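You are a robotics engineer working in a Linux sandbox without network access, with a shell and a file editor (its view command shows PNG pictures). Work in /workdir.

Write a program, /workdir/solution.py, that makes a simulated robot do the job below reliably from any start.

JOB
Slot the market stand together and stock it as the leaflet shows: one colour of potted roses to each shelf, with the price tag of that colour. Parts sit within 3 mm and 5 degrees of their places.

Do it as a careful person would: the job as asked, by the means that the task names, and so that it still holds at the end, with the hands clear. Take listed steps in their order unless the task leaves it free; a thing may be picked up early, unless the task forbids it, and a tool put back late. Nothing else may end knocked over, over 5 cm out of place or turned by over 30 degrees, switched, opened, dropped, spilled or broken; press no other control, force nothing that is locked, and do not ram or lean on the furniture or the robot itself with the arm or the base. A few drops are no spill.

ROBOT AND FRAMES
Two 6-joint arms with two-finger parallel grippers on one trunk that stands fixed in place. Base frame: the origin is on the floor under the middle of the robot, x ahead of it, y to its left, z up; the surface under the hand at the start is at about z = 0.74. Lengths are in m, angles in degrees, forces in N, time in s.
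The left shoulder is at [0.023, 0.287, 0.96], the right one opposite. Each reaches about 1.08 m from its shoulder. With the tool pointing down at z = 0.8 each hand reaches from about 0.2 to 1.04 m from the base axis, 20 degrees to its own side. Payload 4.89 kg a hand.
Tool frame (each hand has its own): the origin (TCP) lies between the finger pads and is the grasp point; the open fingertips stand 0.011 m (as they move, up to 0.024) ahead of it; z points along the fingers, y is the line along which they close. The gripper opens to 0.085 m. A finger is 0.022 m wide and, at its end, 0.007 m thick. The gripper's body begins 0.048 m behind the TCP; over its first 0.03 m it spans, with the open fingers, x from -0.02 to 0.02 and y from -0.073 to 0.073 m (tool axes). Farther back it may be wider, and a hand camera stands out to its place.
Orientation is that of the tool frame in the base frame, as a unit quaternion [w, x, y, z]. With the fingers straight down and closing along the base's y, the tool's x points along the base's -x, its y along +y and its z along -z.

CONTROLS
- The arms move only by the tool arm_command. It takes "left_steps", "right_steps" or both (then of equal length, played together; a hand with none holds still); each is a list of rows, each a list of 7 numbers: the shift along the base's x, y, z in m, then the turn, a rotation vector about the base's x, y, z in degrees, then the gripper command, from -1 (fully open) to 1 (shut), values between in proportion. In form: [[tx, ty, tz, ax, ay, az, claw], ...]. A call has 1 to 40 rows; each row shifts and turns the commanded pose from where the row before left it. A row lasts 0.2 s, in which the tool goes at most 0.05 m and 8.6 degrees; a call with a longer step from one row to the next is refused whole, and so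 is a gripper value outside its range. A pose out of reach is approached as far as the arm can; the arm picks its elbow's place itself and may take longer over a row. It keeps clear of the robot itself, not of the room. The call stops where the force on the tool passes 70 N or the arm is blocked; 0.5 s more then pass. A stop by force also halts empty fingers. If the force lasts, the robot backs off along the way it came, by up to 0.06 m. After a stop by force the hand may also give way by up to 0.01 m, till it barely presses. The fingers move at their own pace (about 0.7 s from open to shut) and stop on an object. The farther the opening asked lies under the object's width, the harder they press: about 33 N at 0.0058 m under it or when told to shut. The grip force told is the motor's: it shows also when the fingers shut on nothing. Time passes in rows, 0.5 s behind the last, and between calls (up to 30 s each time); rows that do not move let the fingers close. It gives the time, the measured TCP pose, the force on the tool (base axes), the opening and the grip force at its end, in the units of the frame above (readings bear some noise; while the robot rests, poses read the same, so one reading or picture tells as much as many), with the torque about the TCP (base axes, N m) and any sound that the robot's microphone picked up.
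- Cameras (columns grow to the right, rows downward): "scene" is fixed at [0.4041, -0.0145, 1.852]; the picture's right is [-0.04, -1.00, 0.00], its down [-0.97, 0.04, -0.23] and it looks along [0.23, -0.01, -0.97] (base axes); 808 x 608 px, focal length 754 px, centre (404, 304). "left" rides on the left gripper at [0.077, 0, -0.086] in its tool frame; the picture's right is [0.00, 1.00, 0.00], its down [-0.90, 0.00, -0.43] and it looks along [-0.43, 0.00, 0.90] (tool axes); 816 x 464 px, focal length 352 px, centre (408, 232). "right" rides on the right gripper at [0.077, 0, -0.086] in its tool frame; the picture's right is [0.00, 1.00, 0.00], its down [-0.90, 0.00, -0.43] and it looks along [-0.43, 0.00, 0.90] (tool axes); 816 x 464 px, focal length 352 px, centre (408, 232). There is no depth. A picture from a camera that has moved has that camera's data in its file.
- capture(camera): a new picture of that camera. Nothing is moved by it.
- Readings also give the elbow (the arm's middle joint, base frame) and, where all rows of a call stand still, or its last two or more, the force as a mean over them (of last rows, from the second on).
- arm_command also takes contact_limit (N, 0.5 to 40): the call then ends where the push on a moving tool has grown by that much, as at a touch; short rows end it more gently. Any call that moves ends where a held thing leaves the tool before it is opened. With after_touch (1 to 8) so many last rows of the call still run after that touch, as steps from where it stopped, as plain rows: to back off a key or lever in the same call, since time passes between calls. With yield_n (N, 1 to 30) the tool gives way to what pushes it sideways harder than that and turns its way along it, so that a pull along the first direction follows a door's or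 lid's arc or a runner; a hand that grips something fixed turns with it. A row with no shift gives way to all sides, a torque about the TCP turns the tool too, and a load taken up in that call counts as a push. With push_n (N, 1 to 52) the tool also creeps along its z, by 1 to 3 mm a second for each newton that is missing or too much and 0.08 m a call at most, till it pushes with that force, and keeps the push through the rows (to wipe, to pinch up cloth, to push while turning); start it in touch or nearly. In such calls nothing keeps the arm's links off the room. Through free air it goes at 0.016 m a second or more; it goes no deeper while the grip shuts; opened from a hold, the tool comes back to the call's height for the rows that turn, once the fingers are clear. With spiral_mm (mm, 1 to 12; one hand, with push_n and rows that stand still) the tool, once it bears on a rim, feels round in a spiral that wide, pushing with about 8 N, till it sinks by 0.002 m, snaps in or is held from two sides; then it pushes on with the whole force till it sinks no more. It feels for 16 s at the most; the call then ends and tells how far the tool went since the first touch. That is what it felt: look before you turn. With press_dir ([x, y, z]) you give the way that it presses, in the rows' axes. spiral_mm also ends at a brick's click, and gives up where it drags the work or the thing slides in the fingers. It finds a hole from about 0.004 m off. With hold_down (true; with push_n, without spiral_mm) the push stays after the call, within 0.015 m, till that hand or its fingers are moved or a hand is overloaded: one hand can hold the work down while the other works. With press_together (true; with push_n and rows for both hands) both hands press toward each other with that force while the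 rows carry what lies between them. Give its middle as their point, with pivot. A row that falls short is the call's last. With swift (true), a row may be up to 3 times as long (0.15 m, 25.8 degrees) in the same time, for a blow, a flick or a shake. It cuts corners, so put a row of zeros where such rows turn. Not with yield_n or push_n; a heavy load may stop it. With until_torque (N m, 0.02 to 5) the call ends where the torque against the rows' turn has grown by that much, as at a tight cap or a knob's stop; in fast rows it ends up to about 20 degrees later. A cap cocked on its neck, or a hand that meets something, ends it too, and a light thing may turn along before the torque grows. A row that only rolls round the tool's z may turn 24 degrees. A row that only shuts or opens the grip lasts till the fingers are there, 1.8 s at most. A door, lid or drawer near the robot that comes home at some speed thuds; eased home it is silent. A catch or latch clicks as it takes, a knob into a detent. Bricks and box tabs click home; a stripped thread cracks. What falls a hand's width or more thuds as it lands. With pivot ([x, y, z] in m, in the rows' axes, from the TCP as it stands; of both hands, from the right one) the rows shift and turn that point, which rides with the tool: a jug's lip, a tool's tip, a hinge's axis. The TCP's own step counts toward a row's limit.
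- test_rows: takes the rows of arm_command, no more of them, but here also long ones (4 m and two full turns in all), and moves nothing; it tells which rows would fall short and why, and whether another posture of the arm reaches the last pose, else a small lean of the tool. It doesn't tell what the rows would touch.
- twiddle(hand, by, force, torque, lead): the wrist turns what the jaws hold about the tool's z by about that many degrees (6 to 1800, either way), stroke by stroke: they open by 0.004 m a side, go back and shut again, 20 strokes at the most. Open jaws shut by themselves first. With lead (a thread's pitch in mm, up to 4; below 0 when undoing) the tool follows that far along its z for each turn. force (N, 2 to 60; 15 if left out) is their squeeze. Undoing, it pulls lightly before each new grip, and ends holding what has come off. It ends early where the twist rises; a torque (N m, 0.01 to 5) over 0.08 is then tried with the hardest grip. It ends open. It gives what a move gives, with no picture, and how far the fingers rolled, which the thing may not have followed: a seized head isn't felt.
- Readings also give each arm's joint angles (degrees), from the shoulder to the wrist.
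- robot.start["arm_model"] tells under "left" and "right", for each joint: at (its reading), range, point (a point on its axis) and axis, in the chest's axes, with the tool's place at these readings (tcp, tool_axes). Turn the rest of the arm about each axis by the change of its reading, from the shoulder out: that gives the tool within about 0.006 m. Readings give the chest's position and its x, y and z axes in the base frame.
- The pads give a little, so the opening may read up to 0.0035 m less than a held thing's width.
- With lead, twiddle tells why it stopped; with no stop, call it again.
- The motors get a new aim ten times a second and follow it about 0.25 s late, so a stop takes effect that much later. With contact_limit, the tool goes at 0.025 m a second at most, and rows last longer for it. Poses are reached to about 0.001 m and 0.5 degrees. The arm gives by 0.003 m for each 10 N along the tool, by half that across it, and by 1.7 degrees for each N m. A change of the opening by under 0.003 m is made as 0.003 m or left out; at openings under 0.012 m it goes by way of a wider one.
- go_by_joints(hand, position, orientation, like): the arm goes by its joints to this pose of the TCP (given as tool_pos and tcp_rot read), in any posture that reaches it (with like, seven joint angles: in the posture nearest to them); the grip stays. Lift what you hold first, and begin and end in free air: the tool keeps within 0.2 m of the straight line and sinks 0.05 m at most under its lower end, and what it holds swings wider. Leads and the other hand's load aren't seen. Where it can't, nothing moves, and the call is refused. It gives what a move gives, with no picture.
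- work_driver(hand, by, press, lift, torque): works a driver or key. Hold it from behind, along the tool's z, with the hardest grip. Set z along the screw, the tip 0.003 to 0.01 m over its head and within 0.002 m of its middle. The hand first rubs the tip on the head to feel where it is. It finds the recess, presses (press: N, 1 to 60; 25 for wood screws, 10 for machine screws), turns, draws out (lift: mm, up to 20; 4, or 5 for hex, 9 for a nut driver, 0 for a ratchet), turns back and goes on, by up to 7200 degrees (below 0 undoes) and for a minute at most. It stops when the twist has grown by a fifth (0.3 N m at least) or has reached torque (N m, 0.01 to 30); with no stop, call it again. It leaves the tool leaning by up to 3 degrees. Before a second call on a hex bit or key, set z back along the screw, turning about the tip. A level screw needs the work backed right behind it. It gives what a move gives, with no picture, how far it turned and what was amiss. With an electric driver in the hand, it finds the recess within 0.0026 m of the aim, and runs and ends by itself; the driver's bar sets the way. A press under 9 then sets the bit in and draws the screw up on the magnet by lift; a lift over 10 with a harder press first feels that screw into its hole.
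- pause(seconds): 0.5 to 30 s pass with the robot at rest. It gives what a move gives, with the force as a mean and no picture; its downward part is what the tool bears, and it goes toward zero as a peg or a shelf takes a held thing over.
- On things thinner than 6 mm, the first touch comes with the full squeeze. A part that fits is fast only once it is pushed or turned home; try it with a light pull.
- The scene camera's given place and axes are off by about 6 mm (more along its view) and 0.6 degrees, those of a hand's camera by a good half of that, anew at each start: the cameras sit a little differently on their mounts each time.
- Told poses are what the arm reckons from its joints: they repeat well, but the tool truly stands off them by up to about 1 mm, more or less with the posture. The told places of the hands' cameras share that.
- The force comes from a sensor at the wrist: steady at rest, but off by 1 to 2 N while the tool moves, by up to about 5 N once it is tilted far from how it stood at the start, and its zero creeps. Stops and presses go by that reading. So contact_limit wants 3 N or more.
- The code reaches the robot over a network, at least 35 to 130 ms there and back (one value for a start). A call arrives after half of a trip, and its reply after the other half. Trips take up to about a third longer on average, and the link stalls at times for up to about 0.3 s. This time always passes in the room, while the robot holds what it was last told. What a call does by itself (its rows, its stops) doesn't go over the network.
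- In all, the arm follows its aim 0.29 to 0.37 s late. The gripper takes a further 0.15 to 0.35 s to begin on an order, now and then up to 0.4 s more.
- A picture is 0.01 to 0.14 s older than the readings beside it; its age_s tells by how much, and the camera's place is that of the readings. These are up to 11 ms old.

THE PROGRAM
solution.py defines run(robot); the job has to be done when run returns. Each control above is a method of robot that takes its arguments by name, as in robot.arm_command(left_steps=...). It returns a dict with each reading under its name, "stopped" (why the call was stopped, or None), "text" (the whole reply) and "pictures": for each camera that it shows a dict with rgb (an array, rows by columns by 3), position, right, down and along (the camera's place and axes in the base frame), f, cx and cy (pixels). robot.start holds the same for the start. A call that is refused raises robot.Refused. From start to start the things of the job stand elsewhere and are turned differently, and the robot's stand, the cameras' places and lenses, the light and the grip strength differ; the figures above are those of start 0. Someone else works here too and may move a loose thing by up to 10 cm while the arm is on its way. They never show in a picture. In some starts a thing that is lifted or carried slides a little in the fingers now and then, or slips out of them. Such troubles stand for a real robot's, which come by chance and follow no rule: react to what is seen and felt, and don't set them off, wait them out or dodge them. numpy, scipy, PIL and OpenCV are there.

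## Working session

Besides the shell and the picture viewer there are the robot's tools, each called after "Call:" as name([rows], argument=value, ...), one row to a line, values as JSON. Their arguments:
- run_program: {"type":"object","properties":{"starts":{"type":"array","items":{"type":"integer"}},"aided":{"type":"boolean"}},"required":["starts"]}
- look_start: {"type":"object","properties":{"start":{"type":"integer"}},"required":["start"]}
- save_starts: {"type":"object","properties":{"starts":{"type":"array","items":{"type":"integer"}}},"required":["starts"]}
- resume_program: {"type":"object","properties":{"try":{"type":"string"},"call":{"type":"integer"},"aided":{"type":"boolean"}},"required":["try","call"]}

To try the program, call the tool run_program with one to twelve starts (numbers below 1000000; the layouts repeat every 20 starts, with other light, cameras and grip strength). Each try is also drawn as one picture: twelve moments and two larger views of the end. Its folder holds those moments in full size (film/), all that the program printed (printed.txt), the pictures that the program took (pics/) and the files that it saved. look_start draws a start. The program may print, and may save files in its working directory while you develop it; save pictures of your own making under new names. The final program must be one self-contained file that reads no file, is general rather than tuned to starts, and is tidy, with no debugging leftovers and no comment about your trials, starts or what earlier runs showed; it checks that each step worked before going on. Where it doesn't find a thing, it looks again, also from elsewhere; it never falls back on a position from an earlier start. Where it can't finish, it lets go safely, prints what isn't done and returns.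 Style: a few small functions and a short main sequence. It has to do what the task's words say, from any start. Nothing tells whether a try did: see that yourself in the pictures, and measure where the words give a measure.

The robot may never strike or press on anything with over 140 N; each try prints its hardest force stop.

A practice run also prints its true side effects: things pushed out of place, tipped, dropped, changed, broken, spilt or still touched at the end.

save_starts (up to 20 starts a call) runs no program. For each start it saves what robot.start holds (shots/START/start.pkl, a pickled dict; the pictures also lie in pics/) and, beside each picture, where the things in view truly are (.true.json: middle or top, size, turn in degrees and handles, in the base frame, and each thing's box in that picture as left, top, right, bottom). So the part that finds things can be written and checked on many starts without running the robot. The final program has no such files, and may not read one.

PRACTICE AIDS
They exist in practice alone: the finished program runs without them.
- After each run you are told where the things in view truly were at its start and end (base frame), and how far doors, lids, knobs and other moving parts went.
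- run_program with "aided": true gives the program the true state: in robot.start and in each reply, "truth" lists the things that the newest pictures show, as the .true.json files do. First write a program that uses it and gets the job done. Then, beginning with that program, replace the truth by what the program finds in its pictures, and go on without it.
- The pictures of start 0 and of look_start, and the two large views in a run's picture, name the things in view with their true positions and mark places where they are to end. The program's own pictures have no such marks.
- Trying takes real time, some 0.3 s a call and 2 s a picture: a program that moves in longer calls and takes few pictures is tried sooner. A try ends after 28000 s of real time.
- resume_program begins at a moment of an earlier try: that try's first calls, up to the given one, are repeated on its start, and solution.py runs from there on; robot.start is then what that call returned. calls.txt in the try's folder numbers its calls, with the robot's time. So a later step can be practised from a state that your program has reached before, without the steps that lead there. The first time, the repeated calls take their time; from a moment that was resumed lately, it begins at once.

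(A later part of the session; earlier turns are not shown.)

```bash
cd /workdir; cat src/30_hand.py src/40_kinds.py | head -330
```

```text
# ---------------------------------------------------------------- arms

LINK_RADIUS = 0.07
WIDE = 0.085
STILL = np.zeros(6)
GRAIN = np.repeat([0.5 * MM, 0.35], 3)  # how far the arm's coarse steps alone leave it off its aim


class Trouble(Exception):
    """A step that did not work. `spot` is the place to look at before trying again."""

    def __init__(self, text, spot=None):
        super().__init__(text)
        self.spot = spot


class Chain:
    """An arm's kinematics, for telling beforehand whether it reaches a pose and where its joints then are."""

    def __init__(self, model, start):
        chest = shift(*start['chest position'])
        chest[:3, :3] = np.transpose(start['chest axes'])
        used = [k for k, axis in enumerate(model['axis']) if any(axis)]
        self.home, self.limits = np.array(model['at'])[used], np.array(model['range'])[used]
        self.limits[2, 0], self.limits[4] = 10, (15, 165)  # short of a straight elbow and a straight wrist
        self.points = apply(chest, model['point'])[used]
        self.axes = unit(np.array(model['axis'])[used] @ chest[:3, :3].T)
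        self.tool = shift(*model['tcp'])
        self.tool[:3, :3] = Rotation.from_matrix(np.transpose(model['tool_axes'])).as_matrix()
        self.tool = chest @ self.tool

    def forward(self, angles):
        """The tool's pose at these joint angles, and the joints' places and axes."""
        T, points, axes = np.eye(4), [], []
        turns = Rotation.from_rotvec(self.axes * (angles - self.home)[:, None], degrees=True).as_matrix()
        for point, axis, R in zip(self.points, self.axes, turns):
            points.append(apply(T, point))
            axes.append(T[:3, :3] @ axis)
            joint = shift(*(point - R @ point))
            joint[:3, :3] = R
            T = T @ joint
        return T @ self.tool, np.array(points), np.array(axes)

    def solve(self, target):
        """Joint angles for a pose, in the arm's present posture; None if it is out of reach."""
        angles = self.home.copy()
        for _ in range(30):
            T, points, axes = self.forward(angles)
            error = np.r_[target[:3, 3] - T[:3, 3], Rotation.from_matrix(target[:3, :3] @ T[:3, :3].T).as_rotvec()]
            if np.abs(error).max() < 2e-4:
                angles[-1] = (angles[-1] + 180) % 360 - 180
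                return angles
            J = np.hstack([np.cross(axes, T[:3, 3] - points), axes]).T
            step = np.degrees(J.T @ np.linalg.solve(J @ J.T + 1e-4 * np.eye(6), error))
            angles += step * min(1, 30 / max(np.abs(step[:-1]).max(), 1))
        return None


class Hand:
    """One arm with its gripper and camera.

    `aim` is the commanded pose, which the arm follows in coarse steps. `bound` is how far out to its side the table
    is known to go; a wall may stand beyond. `load` is the kind of thing in the fingers, `origin` and `grasp` where
    and how it was taken, and `held` its pose in the tool's frame.
    """

    def __init__(self, robot, name):
        self.robot, self.name, self.side = robot, name, 1 if name == 'left' else -1
        self.chain = Chain(robot.start['arm_model'][name], robot.start)
        self.lens, self.claw = np.zeros(6), -1.0
        self.load = self.origin = self.grasp = self.held = None
        self.bound = (self.side * self.chain.points[:, 1]).max() + LINK_RADIUS
        self._read(robot.start)
        self.aim = self.pose

    def _read(self, reply):
        w, x, y, z = reply[self.name + '_tcp_rot']
        self.pose = shift(*reply[self.name + '_tool_pos'])
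        self.pose[:3, :3] = Rotation.from_quat([x, y, z, w]).as_matrix()
        self.gap = reply[self.name + '_finger_gap']

    def _links(self, angles):
        joints = self.chain.forward(angles)[1][2:]
        return np.linspace(joints[:-1], joints[1:], 8).reshape(-1, 3)

    def outmost(self, target):
        """How far out to its side the arm comes at a pose."""
        angles = self.chain.solve(target)
        arm = 0 if angles is None else (self.side * self._links(angles)[:, 1]).max() + LINK_RADIUS
        return max(arm, -lowest(BODY_BOXES, target, (0, -self.side, 0)).min())

    def ease(self, target, cloud=None):
        """The least room, in degrees, that the joints have left at a pose.

        It is negative where the pose is out of reach, or takes the arm past the bound, to the table, to the trunk,
        to where the other hand is parked or into the cloud.
        """
        angles = self.chain.solve(target)
        if angles is None:
            return -1.0
        links = self._links(angles)
        inboard = any(((links[:, 0] < x) & (self.side * links[:, 1] < y)).any() for x, y in ((0.24, 0.2), (0.54, -0.15)))
        crowded = cloud is not None and cloud.query(links)[0].min() < LINK_RADIUS
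        if inboard or crowded or links[:, 2].min() < TABLE + 0.06 or self.outmost(target) > self.bound:
            return -1.0
        return min(*(angles - self.chain.limits[:, 0]), *(self.chain.limits[:, 1] - angles))

    def path(self, a, b, pace):
        """The poses, row by row, on the straight line from a to b; in a wide turn the joints move evenly."""
        stops = [a, b]
        if np.linalg.norm(step_to(a, b)[3:]) > 40:
            ends = self.chain.solve(a), self.chain.solve(b)
            if ends[0] is not None and ends[1] is not None:
                for share in (0.25, 0.5, 0.75):
                    stops.insert(-1, self.chain.forward(ends[0] + share * (ends[1] - ends[0]))[0])
                    stops[-2][:3, 3] = (a + share * (b - a))[:3, 3]
        poses = []
        for start, end in zip(stops, stops[1:]):
            leg = step_to(start, end)
            count = int(np.ceil(max(np.linalg.norm(leg[:3]) / pace, np.linalg.norm(leg[3:]) / 8.4) - 1e-6))
            poses += [stepped(start, leg * (k + 1) / count) for k in range(count)]
        return poses

    def send(self, steps, **options):
        """Play rows of shifts and turns with the present grip. Returns why the call was stopped, if it was."""
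        for k in range(0, len(steps), 40):
            rows = [[*map(float, step), self.claw] for step in steps[k:k + 40]]
            reply = self.robot.arm_command(**{self.name + '_steps': rows}, **options)
            self._read(reply)
            for step in steps[k:k + 40]:
                self.aim = stepped(self.aim, step)
            lag = step_to(self.aim, self.pose)
            if reply['stopped'] or np.linalg.norm(lag[:3]) > 5 * MM:
                self.aim = self.pose
            elif len(steps) > 6 and not options:
                self.aim = stepped(self.aim, lag - 0.85 * np.clip(lag, -GRAIN, GRAIN))
            if self.load and not self.holds():
                spot, self.load = middle(self.load.shape, self.pose @ self.held), None
                raise Trouble('it slipped out of the fingers', spot)
            if reply['stopped']:
                return reply['stopped']
        return None

    def go(self, *targets, pace=0.045, **options):
        """Move through the poses, `pace` metres a row at most, and stand for a row at each."""
        steps = []
        for a, b in zip((self.aim, *targets), targets):
            poses = [a] + self.path(a, b, pace)
            steps += [step_to(*pair) for pair in zip(poses, poses[1:])] + [STILL] * (len(poses) > 1)
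        return self.send(steps, **options)

    def grip(self, gap, wait=True):
        """Set the opening, now or with the next move."""
        claw = float(np.clip(1 - 2 * gap / WIDE, -1, 1))
        changed, self.claw = claw != self.claw, claw
        if changed and wait:
            self.send([STILL])

    def holds(self):
        return -self.load.squeeze / 2 < self.gap - self.grasp.width < 2.5 * MM

    def release(self):
        """Let go and draw the fingers back."""
        self.load = None
        self.grip(self.grasp.opening)
        self.go(self.aim @ at(z=-35), pace=0.012)

    def look(self):
        return View(self.robot.capture(camera=self.name)['pictures'][self.name], self.lens, self.pose[:3, 3], self.gap)


def viewpoint(point, reach, yaw, lean):
    """The tool pose whose camera looks at a point from this far; `lean` tips the view toward the horizon."""
    tool = turn('z', yaw) @ turn('y', -lean) @ DOWN
    camera = tool @ CAMERA_MOUNT
    return shift(*(point - reach * camera[:3, 2] - camera[:3, 3])) @ turn('z', yaw) @ at(30) @ turn('y', -lean) @ DOWN


# ---------------------------------------------------------------- the kinds of things, and how each is seen and held

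AREA = (0.40, 1.05), (-0.80, 0.70)
NEARBY = 0.13
SURE = 0.56
TILTS = 0, -15, 15, -30, 30
Grasp = namedtuple('Grasp', 'cost pose width opening spare floor')


def grasps(frames, tilts, bites, width, opening, least, floor=-99, corner=0, cost=0):
    """Ways to take a thing, as poses of the tool in its frame. Frames and bites come the best first; lengths in mm.

    The fingers close along a frame's y onto its origin, and the tool is tilted about that line. The tips go past it
    by a bite, or by `least` if something stops them. Over the thing's seat they must stay above `floor`.
    `corner` shifts tilted fingers sideways, so that they take hold with their lower corner.
    """
    return [Grasp(cost + 0.3 * i + abs(tilt) / 25 + j,
                  frame @ turn('y', tilt) @ at(-np.sign(tilt) * corner, 0, finger_reach(width * MM) / MM - bite) @ DOWN,
                  *np.array([width, opening, bite - least, floor]) * MM)
            for (i, frame), tilt, (j, bite) in itertools.product(enumerate(frames), tilts, enumerate(bites))]


def flat_grasps(frame, bite, width, opening):
    """Ways to take a board that lies on either face by two of its edges. The frame's x is across the board."""
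    return grasps([frame @ turn('z', spin) @ turn('y', way) for way in (90, -90) for spin in (0, 180)],
                  (0, 25, -25, 45, -45, 65, -65), (bite,), width, opening, 0, corner=10)


class Board:
    """A flat part of the kit, known by its edges.

    It is laid out with its origin at height `rest`, and `faces` are its turns when it lies flat. It looks the same when
    turned by its `twins`. It goes `depth` into its seat, and has found its way in when it is under `slack` over it.
    `grasps` serve to set it in, and `regrasps` to move it to where one of those can be had.
    `play` is the doubt about its pose in the fingers, and `swings` the angles by which it may have turned in them.
    """

    colour, squeeze, lookout = 'wood', 6 * MM, (0.05, 0.08)
    play, swings = (0.6, 0.5, 0.3, 0.3, 0.3, 0.7), ()

    def __init__(self, name, shape, rest, faces=(), twins=(), depth=0, slack=0, holds=(), regrasps=()):
        self.name, self.shape, self.rest, self.faces, self.twins = name, shape, rest, faces, [SAME, *twins]
        self.depth, self.slack, self.marks, self.grasps, self.regrasps = depth * MM, slack * MM, shape.points, holds, regrasps
        self.lying = [resting(shape, turn('z', yaw) @ face, 0) for yaw in (0, 180, 45, 135, -45, -135, 90, -90) for face in faces]

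    def _fit(self, views, guess, spread, others, **options):
        views = best_views(views, apply(guess, self.shape.points))
        return fit(views, self.shape, guess, spread, self.colour, others, **options)

    def _guesses(self, views, rests, area, count):
        return search(views, self.shape, rests, area, self.colour, count)

    def _sure(self, fits):
        return [T for share, T in sorted(fits, key=lambda pair: -pair[0]) if share > SURE]

    def find(self, views, others, area=AREA):
        """Poses, the surest first, at which the views show such a thing as it was laid out."""
        guesses = self._guesses(views, [shift(z=self.rest)], area, 8)
        return [at_height(T, self.rest) for T in self._sure(self._fit(views, T, (5, 5, 1, 0, 0, 3), others) for T in guesses)]

    def find_near(self, views, others, spot):
        """Poses of such things near a spot: as laid out, lying flat, or leaning."""
        area, wider = (np.add.outer(spot[:2], (-reach, reach)) for reach in (NEARBY, 2 * NEARBY))
        yield from self.find(views, others, area)
        level = [resting(self.shape, face, z) for face in self.faces for z in np.arange(TABLE, TRAY + 0.05, 0.009)]
        leaning, steep = ([resting(self.shape, turn('xy', (roll, pitch)) @ face, z) for face in self.faces for z in heights
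                           for roll in rolls for pitch in (0, -4, 4, -8, 8, -13, 13, -19, 19, -25, 25, -31, 31)]
                          for heights, rolls in (((TABLE, TRAY), (0, -9, 9, -20, 20)),
                                                 ((TABLE, TRAY, TRAY + 0.018), (0, -15, 15, -32, 32, -45, 45))))
        for rests, area in ((level, wider), (leaning, area), (steep, area)):
            yield from self._sure(self._fit(views, T, (5, 5, 5, 4, 4, 3), others, reaches=(12, 8, 5, 3, 2, 2))
                                  for T in self._guesses(views, rests, area, 16))

    def confirm(self, view, guess, others):
        """The thing's pose, if the view shows it about where it was; else None."""
        share, T = self._fit([view], guess, (2, 2, 0.5, 0, 0, 1), others)
        return at_height(T, guess[2, 3]) if share > 0.5 else None

    def over_seat(self, views, seat, others):
        """The thing's pose, if the views show it in its seat or somewhat over it; else None."""
        fits = [self._fit(views, raised(seat, height), (1, 1, 2, 1, 1, 1), others) for height in (0, 5 * MM, 10 * MM)]
        return next(iter(self._sure((share + 0.05 * (k == 0), T) for k, (share, T) in enumerate(fits))), None)

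    def in_hand(self, view, held):
        """The thing's pose in the tool's frame, which is about `held` unless it has slid; None if it is not seen there."""
        def sighted(slip, spread=(2, 0.5, 2, 0.4, 3, 0.7)):
            return self._fit([view], view.tool @ slip @ held, spread, (), frame=view.tool)

        (share, T), slid = sighted(SAME, self.play), sighted(SAME)
        if slid[0] > share - 0.02 and middle(self.shape, slid[1])[2] < middle(self.shape, T)[2] - 2 * MM:
            share, T = slid
        if share < 0.9:
            ways = [(0, 0, 1), -view.tool[2, :3] * (1, 0, 1)][:1 + (view.tool[2, 2] > -0.95)]
            slips = [at(*np.multiply(way, far)) for way in ways for far in range(0, 24, 3)]
            slid = surest(map(sighted, slips + [at(z=17) @ turn('y', angle) @ at(z=-17) for angle in self.swings]))
            share, T = slid if slid[0] > share + 0.1 else (share, T)
        return inv(view.tool) @ T if share > 0.45 else None


class Sign(Board):
    """The sign. Only its short ends tell its place along its length."""

    def _guesses(self, views, rests, area, count):
        return [T @ at(x) for T in super()._guesses(views, rests, area, count) for x in (0, -14, 14)]


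class Tag(Board):
    """A price tag: a coloured plate round a white label. It is taken by its ends, as the sign stands close behind it."""

    lookout, play, swings = (0, 0.035), (1, 0.5, 0.4, 0.3, 2, 0.7), range(-35, 36, 7)
    border = np.array([(x, 0, z) for x in (-15.7, -8, 0, 8, 15.7) for z in (3.4, 14, 25.6) if abs(x) > 8 or z != 14]) * MM
    label = np.array([(x, 0, z) for x in (-11, 11) for z in (9, 21)]) * MM
    tab, beside = (np.array([(x, 0, z) for x in xs for z in (-3, -7)]) * MM for xs in ((-6, 0, 6), (-15, 15)))

    def __init__(self, colour):
        super().__init__(
            colour + ' tag', TAG, TRAY, [turn('x', 90)], [turn('z', 180)], depth=10, slack=3,
            holds=grasps([at(z=22, spin=90), at(z=22, spin=-90)], (0, -15, 15, -30), (6, 2), 36, 41, 1, floor=21),
            regrasps=grasps([at(z=22), at(z=22, spin=180)], TILTS, (8,), 3, 16, 2) + flat_grasps(at(z=21, spin=90), 2.3, 36, 43))
        self.colour, self.tint = colour, 0.22 if colour == 'purple' else 0.38

    def _tone(self, views, T, points, colour):
        tones = np.concatenate([view.sample(colour, view.project(apply(T, points))) for view in views])
        return np.nansum(tones) / max(np.sum(~np.isnan(tones)), 1)

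    def _fit(self, views, guess, spread, others, **options):
        """As for any board, but a tag counts only in its own colour."""
        share, T = super()._fit(views, guess, spread, others, **options)
        views = best_views(views, apply(T, self.border))
        tones = {colour: self._tone(views, T, self.border, colour) for colour in TINTS}
        return share * (tones.pop(self.colour) > max(tones.values()) + 0.1), T

    def find_near(self, views, others, spot):
        """Poses of such a tag near a spot, turned in any way. Its wooden tab tells which edge is the lower one."""
        def hue(T):
            return self._tone(views, T, self.border, self.colour) - self._tone(views, T, self.label, self.colour)

        def tabbed(T):
            return sum(self._tone(views, T, self.tab, tone) - self._tone(views, T, self.beside, tone) for tone in ('wood', 'yellow'))

        for point in spots(views, self.colour, self.tint, (15, 0), (30, 25)):
            if distance(point[:2], spot[:2]) < NEARBY:
                guesses = (shift(*point) @ turn('xz', (lean, yaw)) @ at(z=-14) for lean in (0, 30, 60, 90) for yaw in range(0, 360, 10))
                fits = [self._fit(views, T, (3, 3, 3, 12, 12, 8), others) for T in sorted(guesses, key=hue)[-12:]]
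                for T in self._sure(fits)[:1]:
                    fits = [self._fit(views, T @ flip, (3, 3, 3, 12, 12, 8), others, reaches=(3, 2, 2)) for flip in (SAME, at(z=28) @ DOWN)]
                    yield surest((share + tabbed(T), T) for share, T in fits)[1]
        yield from self.find(views, others, np.add.outer(spot[:2], (-NEARBY, NEARBY)))
```

```bash
cd /workdir; sed -n 150,273p src/40_kinds.py; cat src/50_room.py
```

```text
        yield from self.find(views, others, np.add.outer(spot[:2], (-NEARBY, NEARBY)))


class Rose:
    """A potted rose, known by its coloured head and white pot. It is taken gently by the pot's collar."""

    shape, rest, squeeze, depth, slack, lookout, swings = ROSE, TRAY, 3 * MM, 18 * MM, 15.5 * MM, (0, 0.035), ()
    marks, twins = np.array([(0, 0, 0), (0, 0, ROSE_HEAD)]), [turn('z', yaw) for yaw in range(0, 360, 18)]
    fallen = [DOWN] + [turn('yz', (lean, yaw)) for lean in (90, 60) for yaw in range(0, 360, 5)]
    lying = [resting(ROSE, turn('zyz', (90, -90, yaw)), 0) for yaw in (0, -40, 40, -80, 80)]
    regrasps = grasps([at(z=22, spin=90)], (0, -25, 25, -42, 50, -70, 70, -90, 90, -110, 110, -135, 135, -160, 160), (11, 5), 32, 42, 1)
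    grasps = (grasps([at(z=22, spin=spin) for spin in (90, -90, 54, 126)], (0, -20, 20), (11, 5), 32, 42, 1, floor=19.5)
              + grasps([at(z=22, spin=spin) for spin in (90, -90)], (-42, 50), (5,), 32, 42, 1, floor=19.5))

    def __init__(self, colour):
        self.name, self.colour, self.tint = colour + ' rose', colour, 0.48

    def find(self, views, others):
        """Poses at which the views show such a rose standing on a tray."""
        heads = spots(views, self.colour, self.tint, (11.5, 10), (18.5, 17.5))
        return [shift(*head[:2], TRAY) for head in heads if abs(head[2] - ROSE_HEAD - TRAY) < 5 * MM]

    def find_near(self, views, others, spot):
        """Poses of such roses near a spot. One counts as fallen if it is low or its pot stands out; else as upright."""
        tags = [middle(TAG, T) for shape, T in others if shape is TAG]
        for head in spots(views, self.colour, self.tint, (11.5, 3.5), (18.5, 17.5)):
            if distance(head[:2], spot[:2]) < NEARBY and all(distance(head, tag) > 0.015 for tag in tags):
                doubt, T = self._settle(views, head, SAME)
                if doubt > 1 or abs(T[2, 3] - TRAY) > MM:
                    doubts, poses = zip(*(self._settle(views, head, attitude) for attitude in self.fallen))
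                    merits = self._pot_contrast(views, head, np.array(poses)) - 0.2 * np.array(doubts)
                    if merits.max() > 0.2 - 0.2 * doubt or head[2] < TABLE + 0.026:
                        doubt, T = doubts[merits.argmax()], poses[merits.argmax()]
                if doubt < 2.5:
                    yield T

    def _settle(self, views, head, attitude):
        """For a rose turned thus near where its colour is seen, the views' disagreement (mm) and the pose.

        It may rest on the table or on a tray, or else be held up by something at the height where it is seen.
        """
        T, options = shift(*head) @ attitude @ shift(z=-ROSE_HEAD), [(9.0, SAME)]
        low = apply(T, self.shape.points)[:, 2].min()
        for z, doubt in ((TABLE, 0), (TRAY, 0), (max(low, TABLE), 0.6)):
            seen = self._sightings(views, raised(T, z - low), 14 * MM)
            if len(seen) > 1:
                pose = np.median(seen, axis=0)
                scatter = np.minimum(distance(np.array(seen)[:, :3, 3], pose[:3, 3]) / MM, 4)
                options.append((doubt + (scatter.sum() + 2) / len(seen) + 0.5 * (0.1 < pose[2, 2] < 0.9), pose))
        return min(options, key=lambda pair: pair[0])

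    def _pot_contrast(self, views, spot, poses):
        """For each of these poses near a spot, how much whiter the views are at the pot than round it."""
        origins, axes, contrasts = poses[:, :3, 3], poses[:, :3, 2], []
        for view in views:
            span = np.linspace(-55, 55, 51) * MM * view.f / distance(spot, view.eye)
            pixels = view.project(spot) + np.array(list(itertools.product(span, span)))
            white = view.sample('white', pixels)
            rays, white = view.rays(pixels[~np.isnan(white)]), white[~np.isnan(white)]
            to_head, to_collar, to_pot = (
                np.linalg.norm(np.cross((origins + height * axes - view.eye)[:, None], rays), axis=2) / MM
                for height in (ROSE_HEAD, 22 * MM, 10 * MM))
            beyond = np.minimum(to_collar - 15, to_pot - 12)
            inside = (beyond < 0) & ((to_head > 17) | (axes @ rays.T > 0.3))
            around = (beyond > 3) & (beyond < 9) & (to_head > 20)
            if len(white) > 1600:
                pot, ground = inside @ white / (inside.sum(1) + 5), (around @ white ** 2 / (around.sum(1) + 1)) ** 0.5
                contrasts.append(contrast(pot, ground, 'white'))
        return np.mean(contrasts or [np.zeros(len(poses))], axis=0)

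    def confirm(self, view, guess, others, within=5 * MM):
        """The guess, shifted level to where the view shows a head; None if none is near."""
        axis, weights, misses = guess[:3, 2], np.array([1, 1, 6]), []
        from_above = axis @ unit(view.eye - guess[:3, 3]) > 0.8  # the petals' rim, which is higher, then gives the outline
        head = apply(guess, (0, 0, ROSE_HEAD + 2 * MM * from_above))
        reach = distance(head, view.eye)
        for ray, size in patches(view, self.colour, self.tint):
            (long, short), along = size * reach / MM, ray @ axis
            behind_pot = along > -0.3
            if 11 < long < 20 and short > (3.5 if behind_pot else 8):
                covered = behind_pot * max(np.hypot(10.3, 15 * along) - short, 0) * MM
                ray = ray - unit(axis - along * ray) * covered / reach
                misses.append(view.eye - head + ray * ((head - view.eye) @ (ray * weights)) / (ray @ (ray * weights)))
        best = min(misses, key=np.linalg.norm, default=None)
        return None if best is None or np.linalg.norm(best) > within else shift(*best[:2]) @ guess

    def _sightings(self, views, guess, within):
        return [T for T in (self.confirm(view, guess, (), within) for view in views) if T is not None]

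    def over_seat(self, views, seat, others):
        """The rose's pose, if the views show its head about where it is due; else None."""
        seen = self._sightings(views, seat, 5 * MM)
        return np.median(seen, axis=0) if seen else None

    def in_hand(self, view, held):
        return held


FOOT_BOARD = Board('foot', FOOT, TRAY)
SIDE_BOARD = Board(
    'side', SIDE, TRAY, [turn('y', 90), turn('y', -90)], depth=12, slack=2.5,
    holds=grasps([at(0, 29, 90, spin=90)], (0, -15, 15, -30), (10,), 6, 20, 4),
    regrasps=flat_grasps(at(0, POST_Y, 118), 3.8, 26, 38))
SHELF_BOARD = Board(
    'shelf', SHELF, TRAY + 0.012, [SAME], [at(z=6) @ turn('x', 180)], depth=8, slack=1.8,
    holds=grasps([at(x, 0, 3, spin) for x in (0, -40, 40) for spin in (0, 180)], TILTS, (12, 3), 45, 58, 0)
    + grasps([at(x, 0, 3, spin) for x in (5.5, -47.5) for spin in (90, -90)], (0,), (6, 3), 36, 42, 0, cost=2),  # by two holes
    regrasps=grasps([at(x, 0, 3, spin) for x in (0, -40, 40, -105, 105) for spin in (0, 180)], TILTS, (8, 3), 45, 52, 0))
SIGN_BOARD = Sign(
    'sign', SIGN, TRAY, [turn('x', 90)], [turn('z', 180)], depth=24, slack=2.5,
    holds=grasps([at(spin=spin) @ at(-48, 0, 30) for spin in (0, 180)], TILTS, (10,), 6, 20, 2)
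    + grasps([at(z=24) @ turn('zx', (spin, 90)) for spin in (0, 180)], (0,), (3,), 48, 56, 0, floor=-36))
COLOURS = 'purple', 'red', 'yellow'
ROSES = {colour: Rose(colour) for colour in COLOURS}
TAGS = {colour: Tag(colour) for colour in COLOURS}

# The leaflet's steps in their order: each thing, and its place in the frame of the foot.
SHELVES = [at(0, y, z) for y, z in zip(STEP_Y, STEP_Z)]
FRAME = [(SIDE_BOARD, at(x)) for x in (-SIDE_X, SIDE_X)] + [(SHELF_BOARD, T) for T in SHELVES] \
    + [(SIGN_BOARD, at(0, POST_Y, POST_Z - 24))]
# A tag goes in as early as it can, since it may jolt its shelf; the rose next to it has to come first.
STOCK = [(TAGS[colour], shelf @ at(x, 0, 6)) if x == TAG_X else (ROSES[colour], shelf @ at(x, 0, -12))
         for colour, shelf in zip(COLOURS, SHELVES[::-1]) for x in (HOLE_X[2], TAG_X, HOLE_X[1], HOLE_X[0])]
KINDS = list(dict.fromkeys(kind for kind, _ in FRAME + STOCK))


# ---------------------------------------------------------------- the table as a whole

STATIONS = ((0.56, 0.24), (0.72, 0.36), (0.77, 0.20)), ((0.54, 0.42), (0.74, 0.52), (0.60, 0.55), (0.66, 0.05))
CIRCLING = (0, 0, 0.32), (-45, 15, 0.27), (-100, 0, 0.27), (0, 25, 0.30), (55, 5, 0.27)
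LENS_SPREAD = (3.5, 3.5, 7, 0.4, 0.4, 0.4)
HIGH, LOW = 0.21, 0.07


def clearance(boxes, poses, cloud):
    """The least distance, negative inside, from a cloud's points to boxes that ride with the tool through these poses."""
    least = 0.1
    for T in poses:
        local = apply(inv(T), cloud.data[distance(cloud.data, T[:3, 3]) < 0.3])[:, None]
        least = np.maximum(boxes[..., 0] - local, local - boxes[..., 1]).max(2).min(initial=least)
    return least


class Room:
    """What is known of the table, and the ways to learn more and to move over it.

    `stand` is the foot's pose and `built` lists the leaflet's steps that are done. `loose` has the poses of all other
    things, `vacant` the free places on the trays for each shape, and `snags` the tool's poses at which a grasp failed.
    """

    def __init__(self, robot):
        self.robot = robot
        self.left, self.right = self.hands = Hand(robot, 'left'), Hand(robot, 'right')
        self.stand, self.built, self.loose = None, [], {kind: [] for kind in KINDS}
        self.vacant, self.snags, self.headroom = {kind.shape: [] for kind in KINDS}, [], HIGH

    def known(self):
        """Every known thing's kind and pose."""
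        seated = [] if self.stand is None else [(kind, self.stand @ T) for kind, T in [(FOOT_BOARD, SAME)] + self.built]
        return seated + [(kind, T) for kind, poses in self.loose.items() for T in poses]

    def things(self, but=None):
        return [(kind.shape, T) for kind, T in self.known() if T is not but]

    def cloud(self, but=None):
        return cKDTree(np.vstack([np.zeros((0, 3))] + [apply(T, shape.points) for shape, T in self.things(but)]))

    def filled(self, place):
        return any(place is other for _, other in self.built)

    def undone(self):
        return [(kind, place) for kind, place in FRAME + STOCK if not self.filled(place)]

    def lacks(self, kind):
        """Whether fewer loose things of this kind are known than the leaflet still needs."""
        return len(self.loose[kind]) < sum(other is kind for other, _ in self.undone())

    def note(self, kind, poses):
        """Take in newly seen things of a kind, as long as some are missing."""
        for T in poses:
            if not any(other.colour == kind.colour and overlap(kind.shape, T, other.shape, pose) for other, pose in self.known()):
                self.loose[kind].append(T)
            if not self.lacks(kind):
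                return

    def forget(self, kind, spot, radius):
        self.loose[kind] = [T for T in self.loose[kind] if distance(middle(kind.shape, T), spot) > radius]

    # ---- moving

    def park(self, hand):
        spot = shift(0.42, hand.side * 0.35, 1.1) @ DOWN
        if distance(hand.aim[:3, 3], spot[:3, 3]) > 0.02:
            self._cross(hand, spot)

    def travel(self, hand, target):
        """Take a hand to a pose, over everything on the way, with the other one parked."""
        self.park(self.left if hand is self.right else self.right)
        self._cross(hand, target)

    def _cross(self, hand, target):
        boxes, cloud = gripper_boxes(max(hand.gap, WIDE * (1 - hand.claw) / 2)), self.cloud()
        if hand.load:
            load = apply(hand.held, hand.load.shape.points)
            boxes = np.vstack([boxes, [np.c_[load.min(0), load.max(0) + (0, 0, 0.015)]]])
        hang = max(T[2, 3] - lowest(boxes, T).min() for T in (hand.aim, target))
        for inward in (0, 0.04, 0.08, 0.12, 0):
            for height in TRAY + hang + np.arange(self.headroom, 0.24, 0.015):
                ends = [raised(T, max(height - T[2, 3], 0)) for T in (hand.aim, target)]
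                way = [ends[0], *(shift(y=-hand.side * inward) @ T for T in ends), ends[1]]
                poses = [ends[0]] + [T for leg in zip(way, way[1:]) for T in hand.path(*leg, 0.025)]
                if clearance(boxes, poses, cloud) > 0.012:
                    break
            if all(hand.outmost(T) < max(hand.bound, *map(hand.outmost, ends)) + MM for T in poses[::2]):
                break
        if stopped := hand.go(*way, target):
            self.headroom = HIGH
            raise Trouble(f'the {hand.name} arm {stopped}')

    # ---- looking

    def look_from(self, hand, target):
        self.travel(hand, target)
        return hand.look()

    def tour(self, hand, targets):
        """Views from these poses; an empty gripper is opened out of the camera's way."""
        views = []
        for target in targets:
            self.travel(hand, target)
            if not hand.load:
                hand.grip(WIDE)
            views.append(hand.look())
        return views

    def overview(self, hand, stations):
        """Views of the hand's side of the table from high up; they also show where the table ends."""
        views = []
        for x, y in stations:
            target = shift(x, hand.side * y, 1.08) @ turn('y', 10) @ DOWN
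            for view in self.tour(hand, [target] * int(hand.ease(target) > 5)):
                hand.bound = max(hand.bound, table_end(view, hand.side) + 0.005)
                views.append(view)
        return views

    def viewpoints(self, hand, spot):
        """Poses from which this hand can look at a spot from all round."""
        cloud, boxes, chosen = self.cloud(), gripper_boxes(WIDE), []
        for yaw, lean, reach in CIRCLING:
            targets = (viewpoint(spot, reach + farther, hand.side * yaw, lean + more)
                       for more in (0, 10, 20) for farther in (0, 0.04, 0.08, 0.12))
            chosen += itertools.islice((T for T in targets if lowest(boxes, T).min() > TRAY + 0.06
                                        and clearance(boxes, [T], cloud) > 0.02 and hand.ease(T, cloud) > 8), 1)
        return chosen

    def circle(self, spot):
        """Close views of a spot, taken by the hand that gets more of them."""
        spot = np.r_[spot[:2], TRAY]
        hands = self.hands if spot[1] > self.stand[1, 3] + 0.12 else self.hands[::-1]
        hand, targets = max(((hand, self.viewpoints(hand, spot)) for hand in hands), key=lambda pair: min(len(pair[1]), 4))
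        if len(targets) < 2:
            raise Trouble('no camera gets near the place')
        return self.tour(hand, targets)

    # ---- finding things

    def calibrate(self, hand):
        """Find the foot, and learn the camera's mounting error by looking at it from all round."""
        views = []
        for stations in STATIONS * 2:
            views += self.overview(hand, stations)
            for foot in FOOT_BOARD.find(sorted(views, key=lambda view: abs(view.eye[1]))[:1], ())[:1]:
                views += self.tour(hand, self.viewpoints(hand, foot[:3, 3]))
                for chosen, reaches in ((views[-5:], (14, 10, 6, 3, 2)), (views, (4, 3, 2))):
                    share, foot = fit(chosen, FOOT, foot, (10, 10, 3, 0, 0, 2), reaches=reaches, lens_spread=LENS_SPREAD)
                if share > 0.7:
                    toward = self.right.chain.points[0] - foot[:3, 3]
                    self.stand = at_height(foot, TRAY) @ turn('z', 180 * (foot[:3, 1] @ toward > 0))
                    return views
                hand.lens[:], views = 0, []
        raise Trouble(f'the {hand.name} camera gives no clear view of the foot')

    def explore(self):
        """Find the foot and all parts. The foot looks the same both ways round: its front is taken toward the right arm."""
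        self.take_stock(self.calibrate(self.left) + self.calibrate(self.right))
        self.seek(KINDS)
        self.headroom = LOW

    def take_stock(self, views):
        for kind in filter(self.lacks, KINDS):
            self.note(kind, kind.find(views, self.things()))

    def rescan(self, views, spot, kinds):
        """From close views of a spot, note afresh the roses there and any missing thing of these kinds."""
        for rose in ROSES.values():
            self.forget(rose, np.r_[spot[:2], TRAY + 0.02], NEARBY - 0.03)
        for kind in filter(self.lacks, dict.fromkeys([*ROSES.values(), *kinds])):
            self.note(kind, kind.find_near(views, self.things(), spot))

    def stray(self, view, kind, visited):
        """A spot at which the view shows this kind's colour where nothing of it is known; None if there is none."""
        known = [middle(other.shape, T) for other, T in self.known() if other.colour == kind.colour] + visited
        for ray, size in patches(view, kind.colour, kind.tint, least=20):
            spot = view.eye + ray * (TRAY + 0.02 - view.eye[2]) / ray[2]
            if all(low < v < high for v, (low, high) in zip(spot, AREA)) and 9 * MM < size[0] * distance(spot, view.eye) < 0.04 \
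                    and all(np.linalg.norm(np.cross(point - view.eye, ray)) > 0.028 for point in known):
                return spot
        return None

    def seek(self, kinds):
        """Look from more and more places, and follow up patches of colour, until nothing of these kinds is missing."""
        visited = []
        for hand, stations in [(None, ())] + list(itertools.product(self.hands[::-1], STATIONS)):
            if not any(map(self.lacks, kinds)):
                return
            if hand:
                views = self.overview(hand, stations)
                self.take_stock(views)
            else:
                for arm in self.hands:
                    self.park(arm)
                views = [View(self.robot.capture(camera='scene')['pictures']['scene'])]
            for kind, view in itertools.product(kinds, views):
                while kind.colour in TINTS and self.lacks(kind) and len(visited) < 8 \
                        and (spot := self.stray(view, kind, visited)) is not None:
                    visited.append(spot)
                    with contextlib.suppress(Trouble):
                        self.rescan(self.circle(spot), spot, TAGS.values())

    def sight_stand(self, views, *others):
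        """Correct the stand's pose. With several views, look for it round about if it has been moved."""
        frame = Group([(FOOT, SAME)] + [(kind.shape, T) for kind, T in self.built if kind.colour == 'wood'])
        others = [*others] + [(kind.shape, self.stand @ T) for kind, T in self.built if kind.colour != 'wood']
        share, T = fit(views, frame, self.stand, (3, 3, 1, 0, 0, 1), others=others)
        if share < 0.6 and len(views) > 1:
            guesses = search(views, frame, [shift(z=TRAY)], np.add.outer(self.stand[:2, 3], (-NEARBY, NEARBY)))
            guesses = [guess @ turn('z', 180 * (guess[:3, 0] @ T[:3, 0] < 0)) for guess in guesses]
            share, T = surest([(share, T)] + [fit(views, frame, guess, (5, 5, 1, 0, 0, 3)) for guess in guesses])
        if share < 0.5:
            raise Trouble('the stand is not where it was', self.stand[:3, 3])
        self.stand = at_height(T, TRAY)
```

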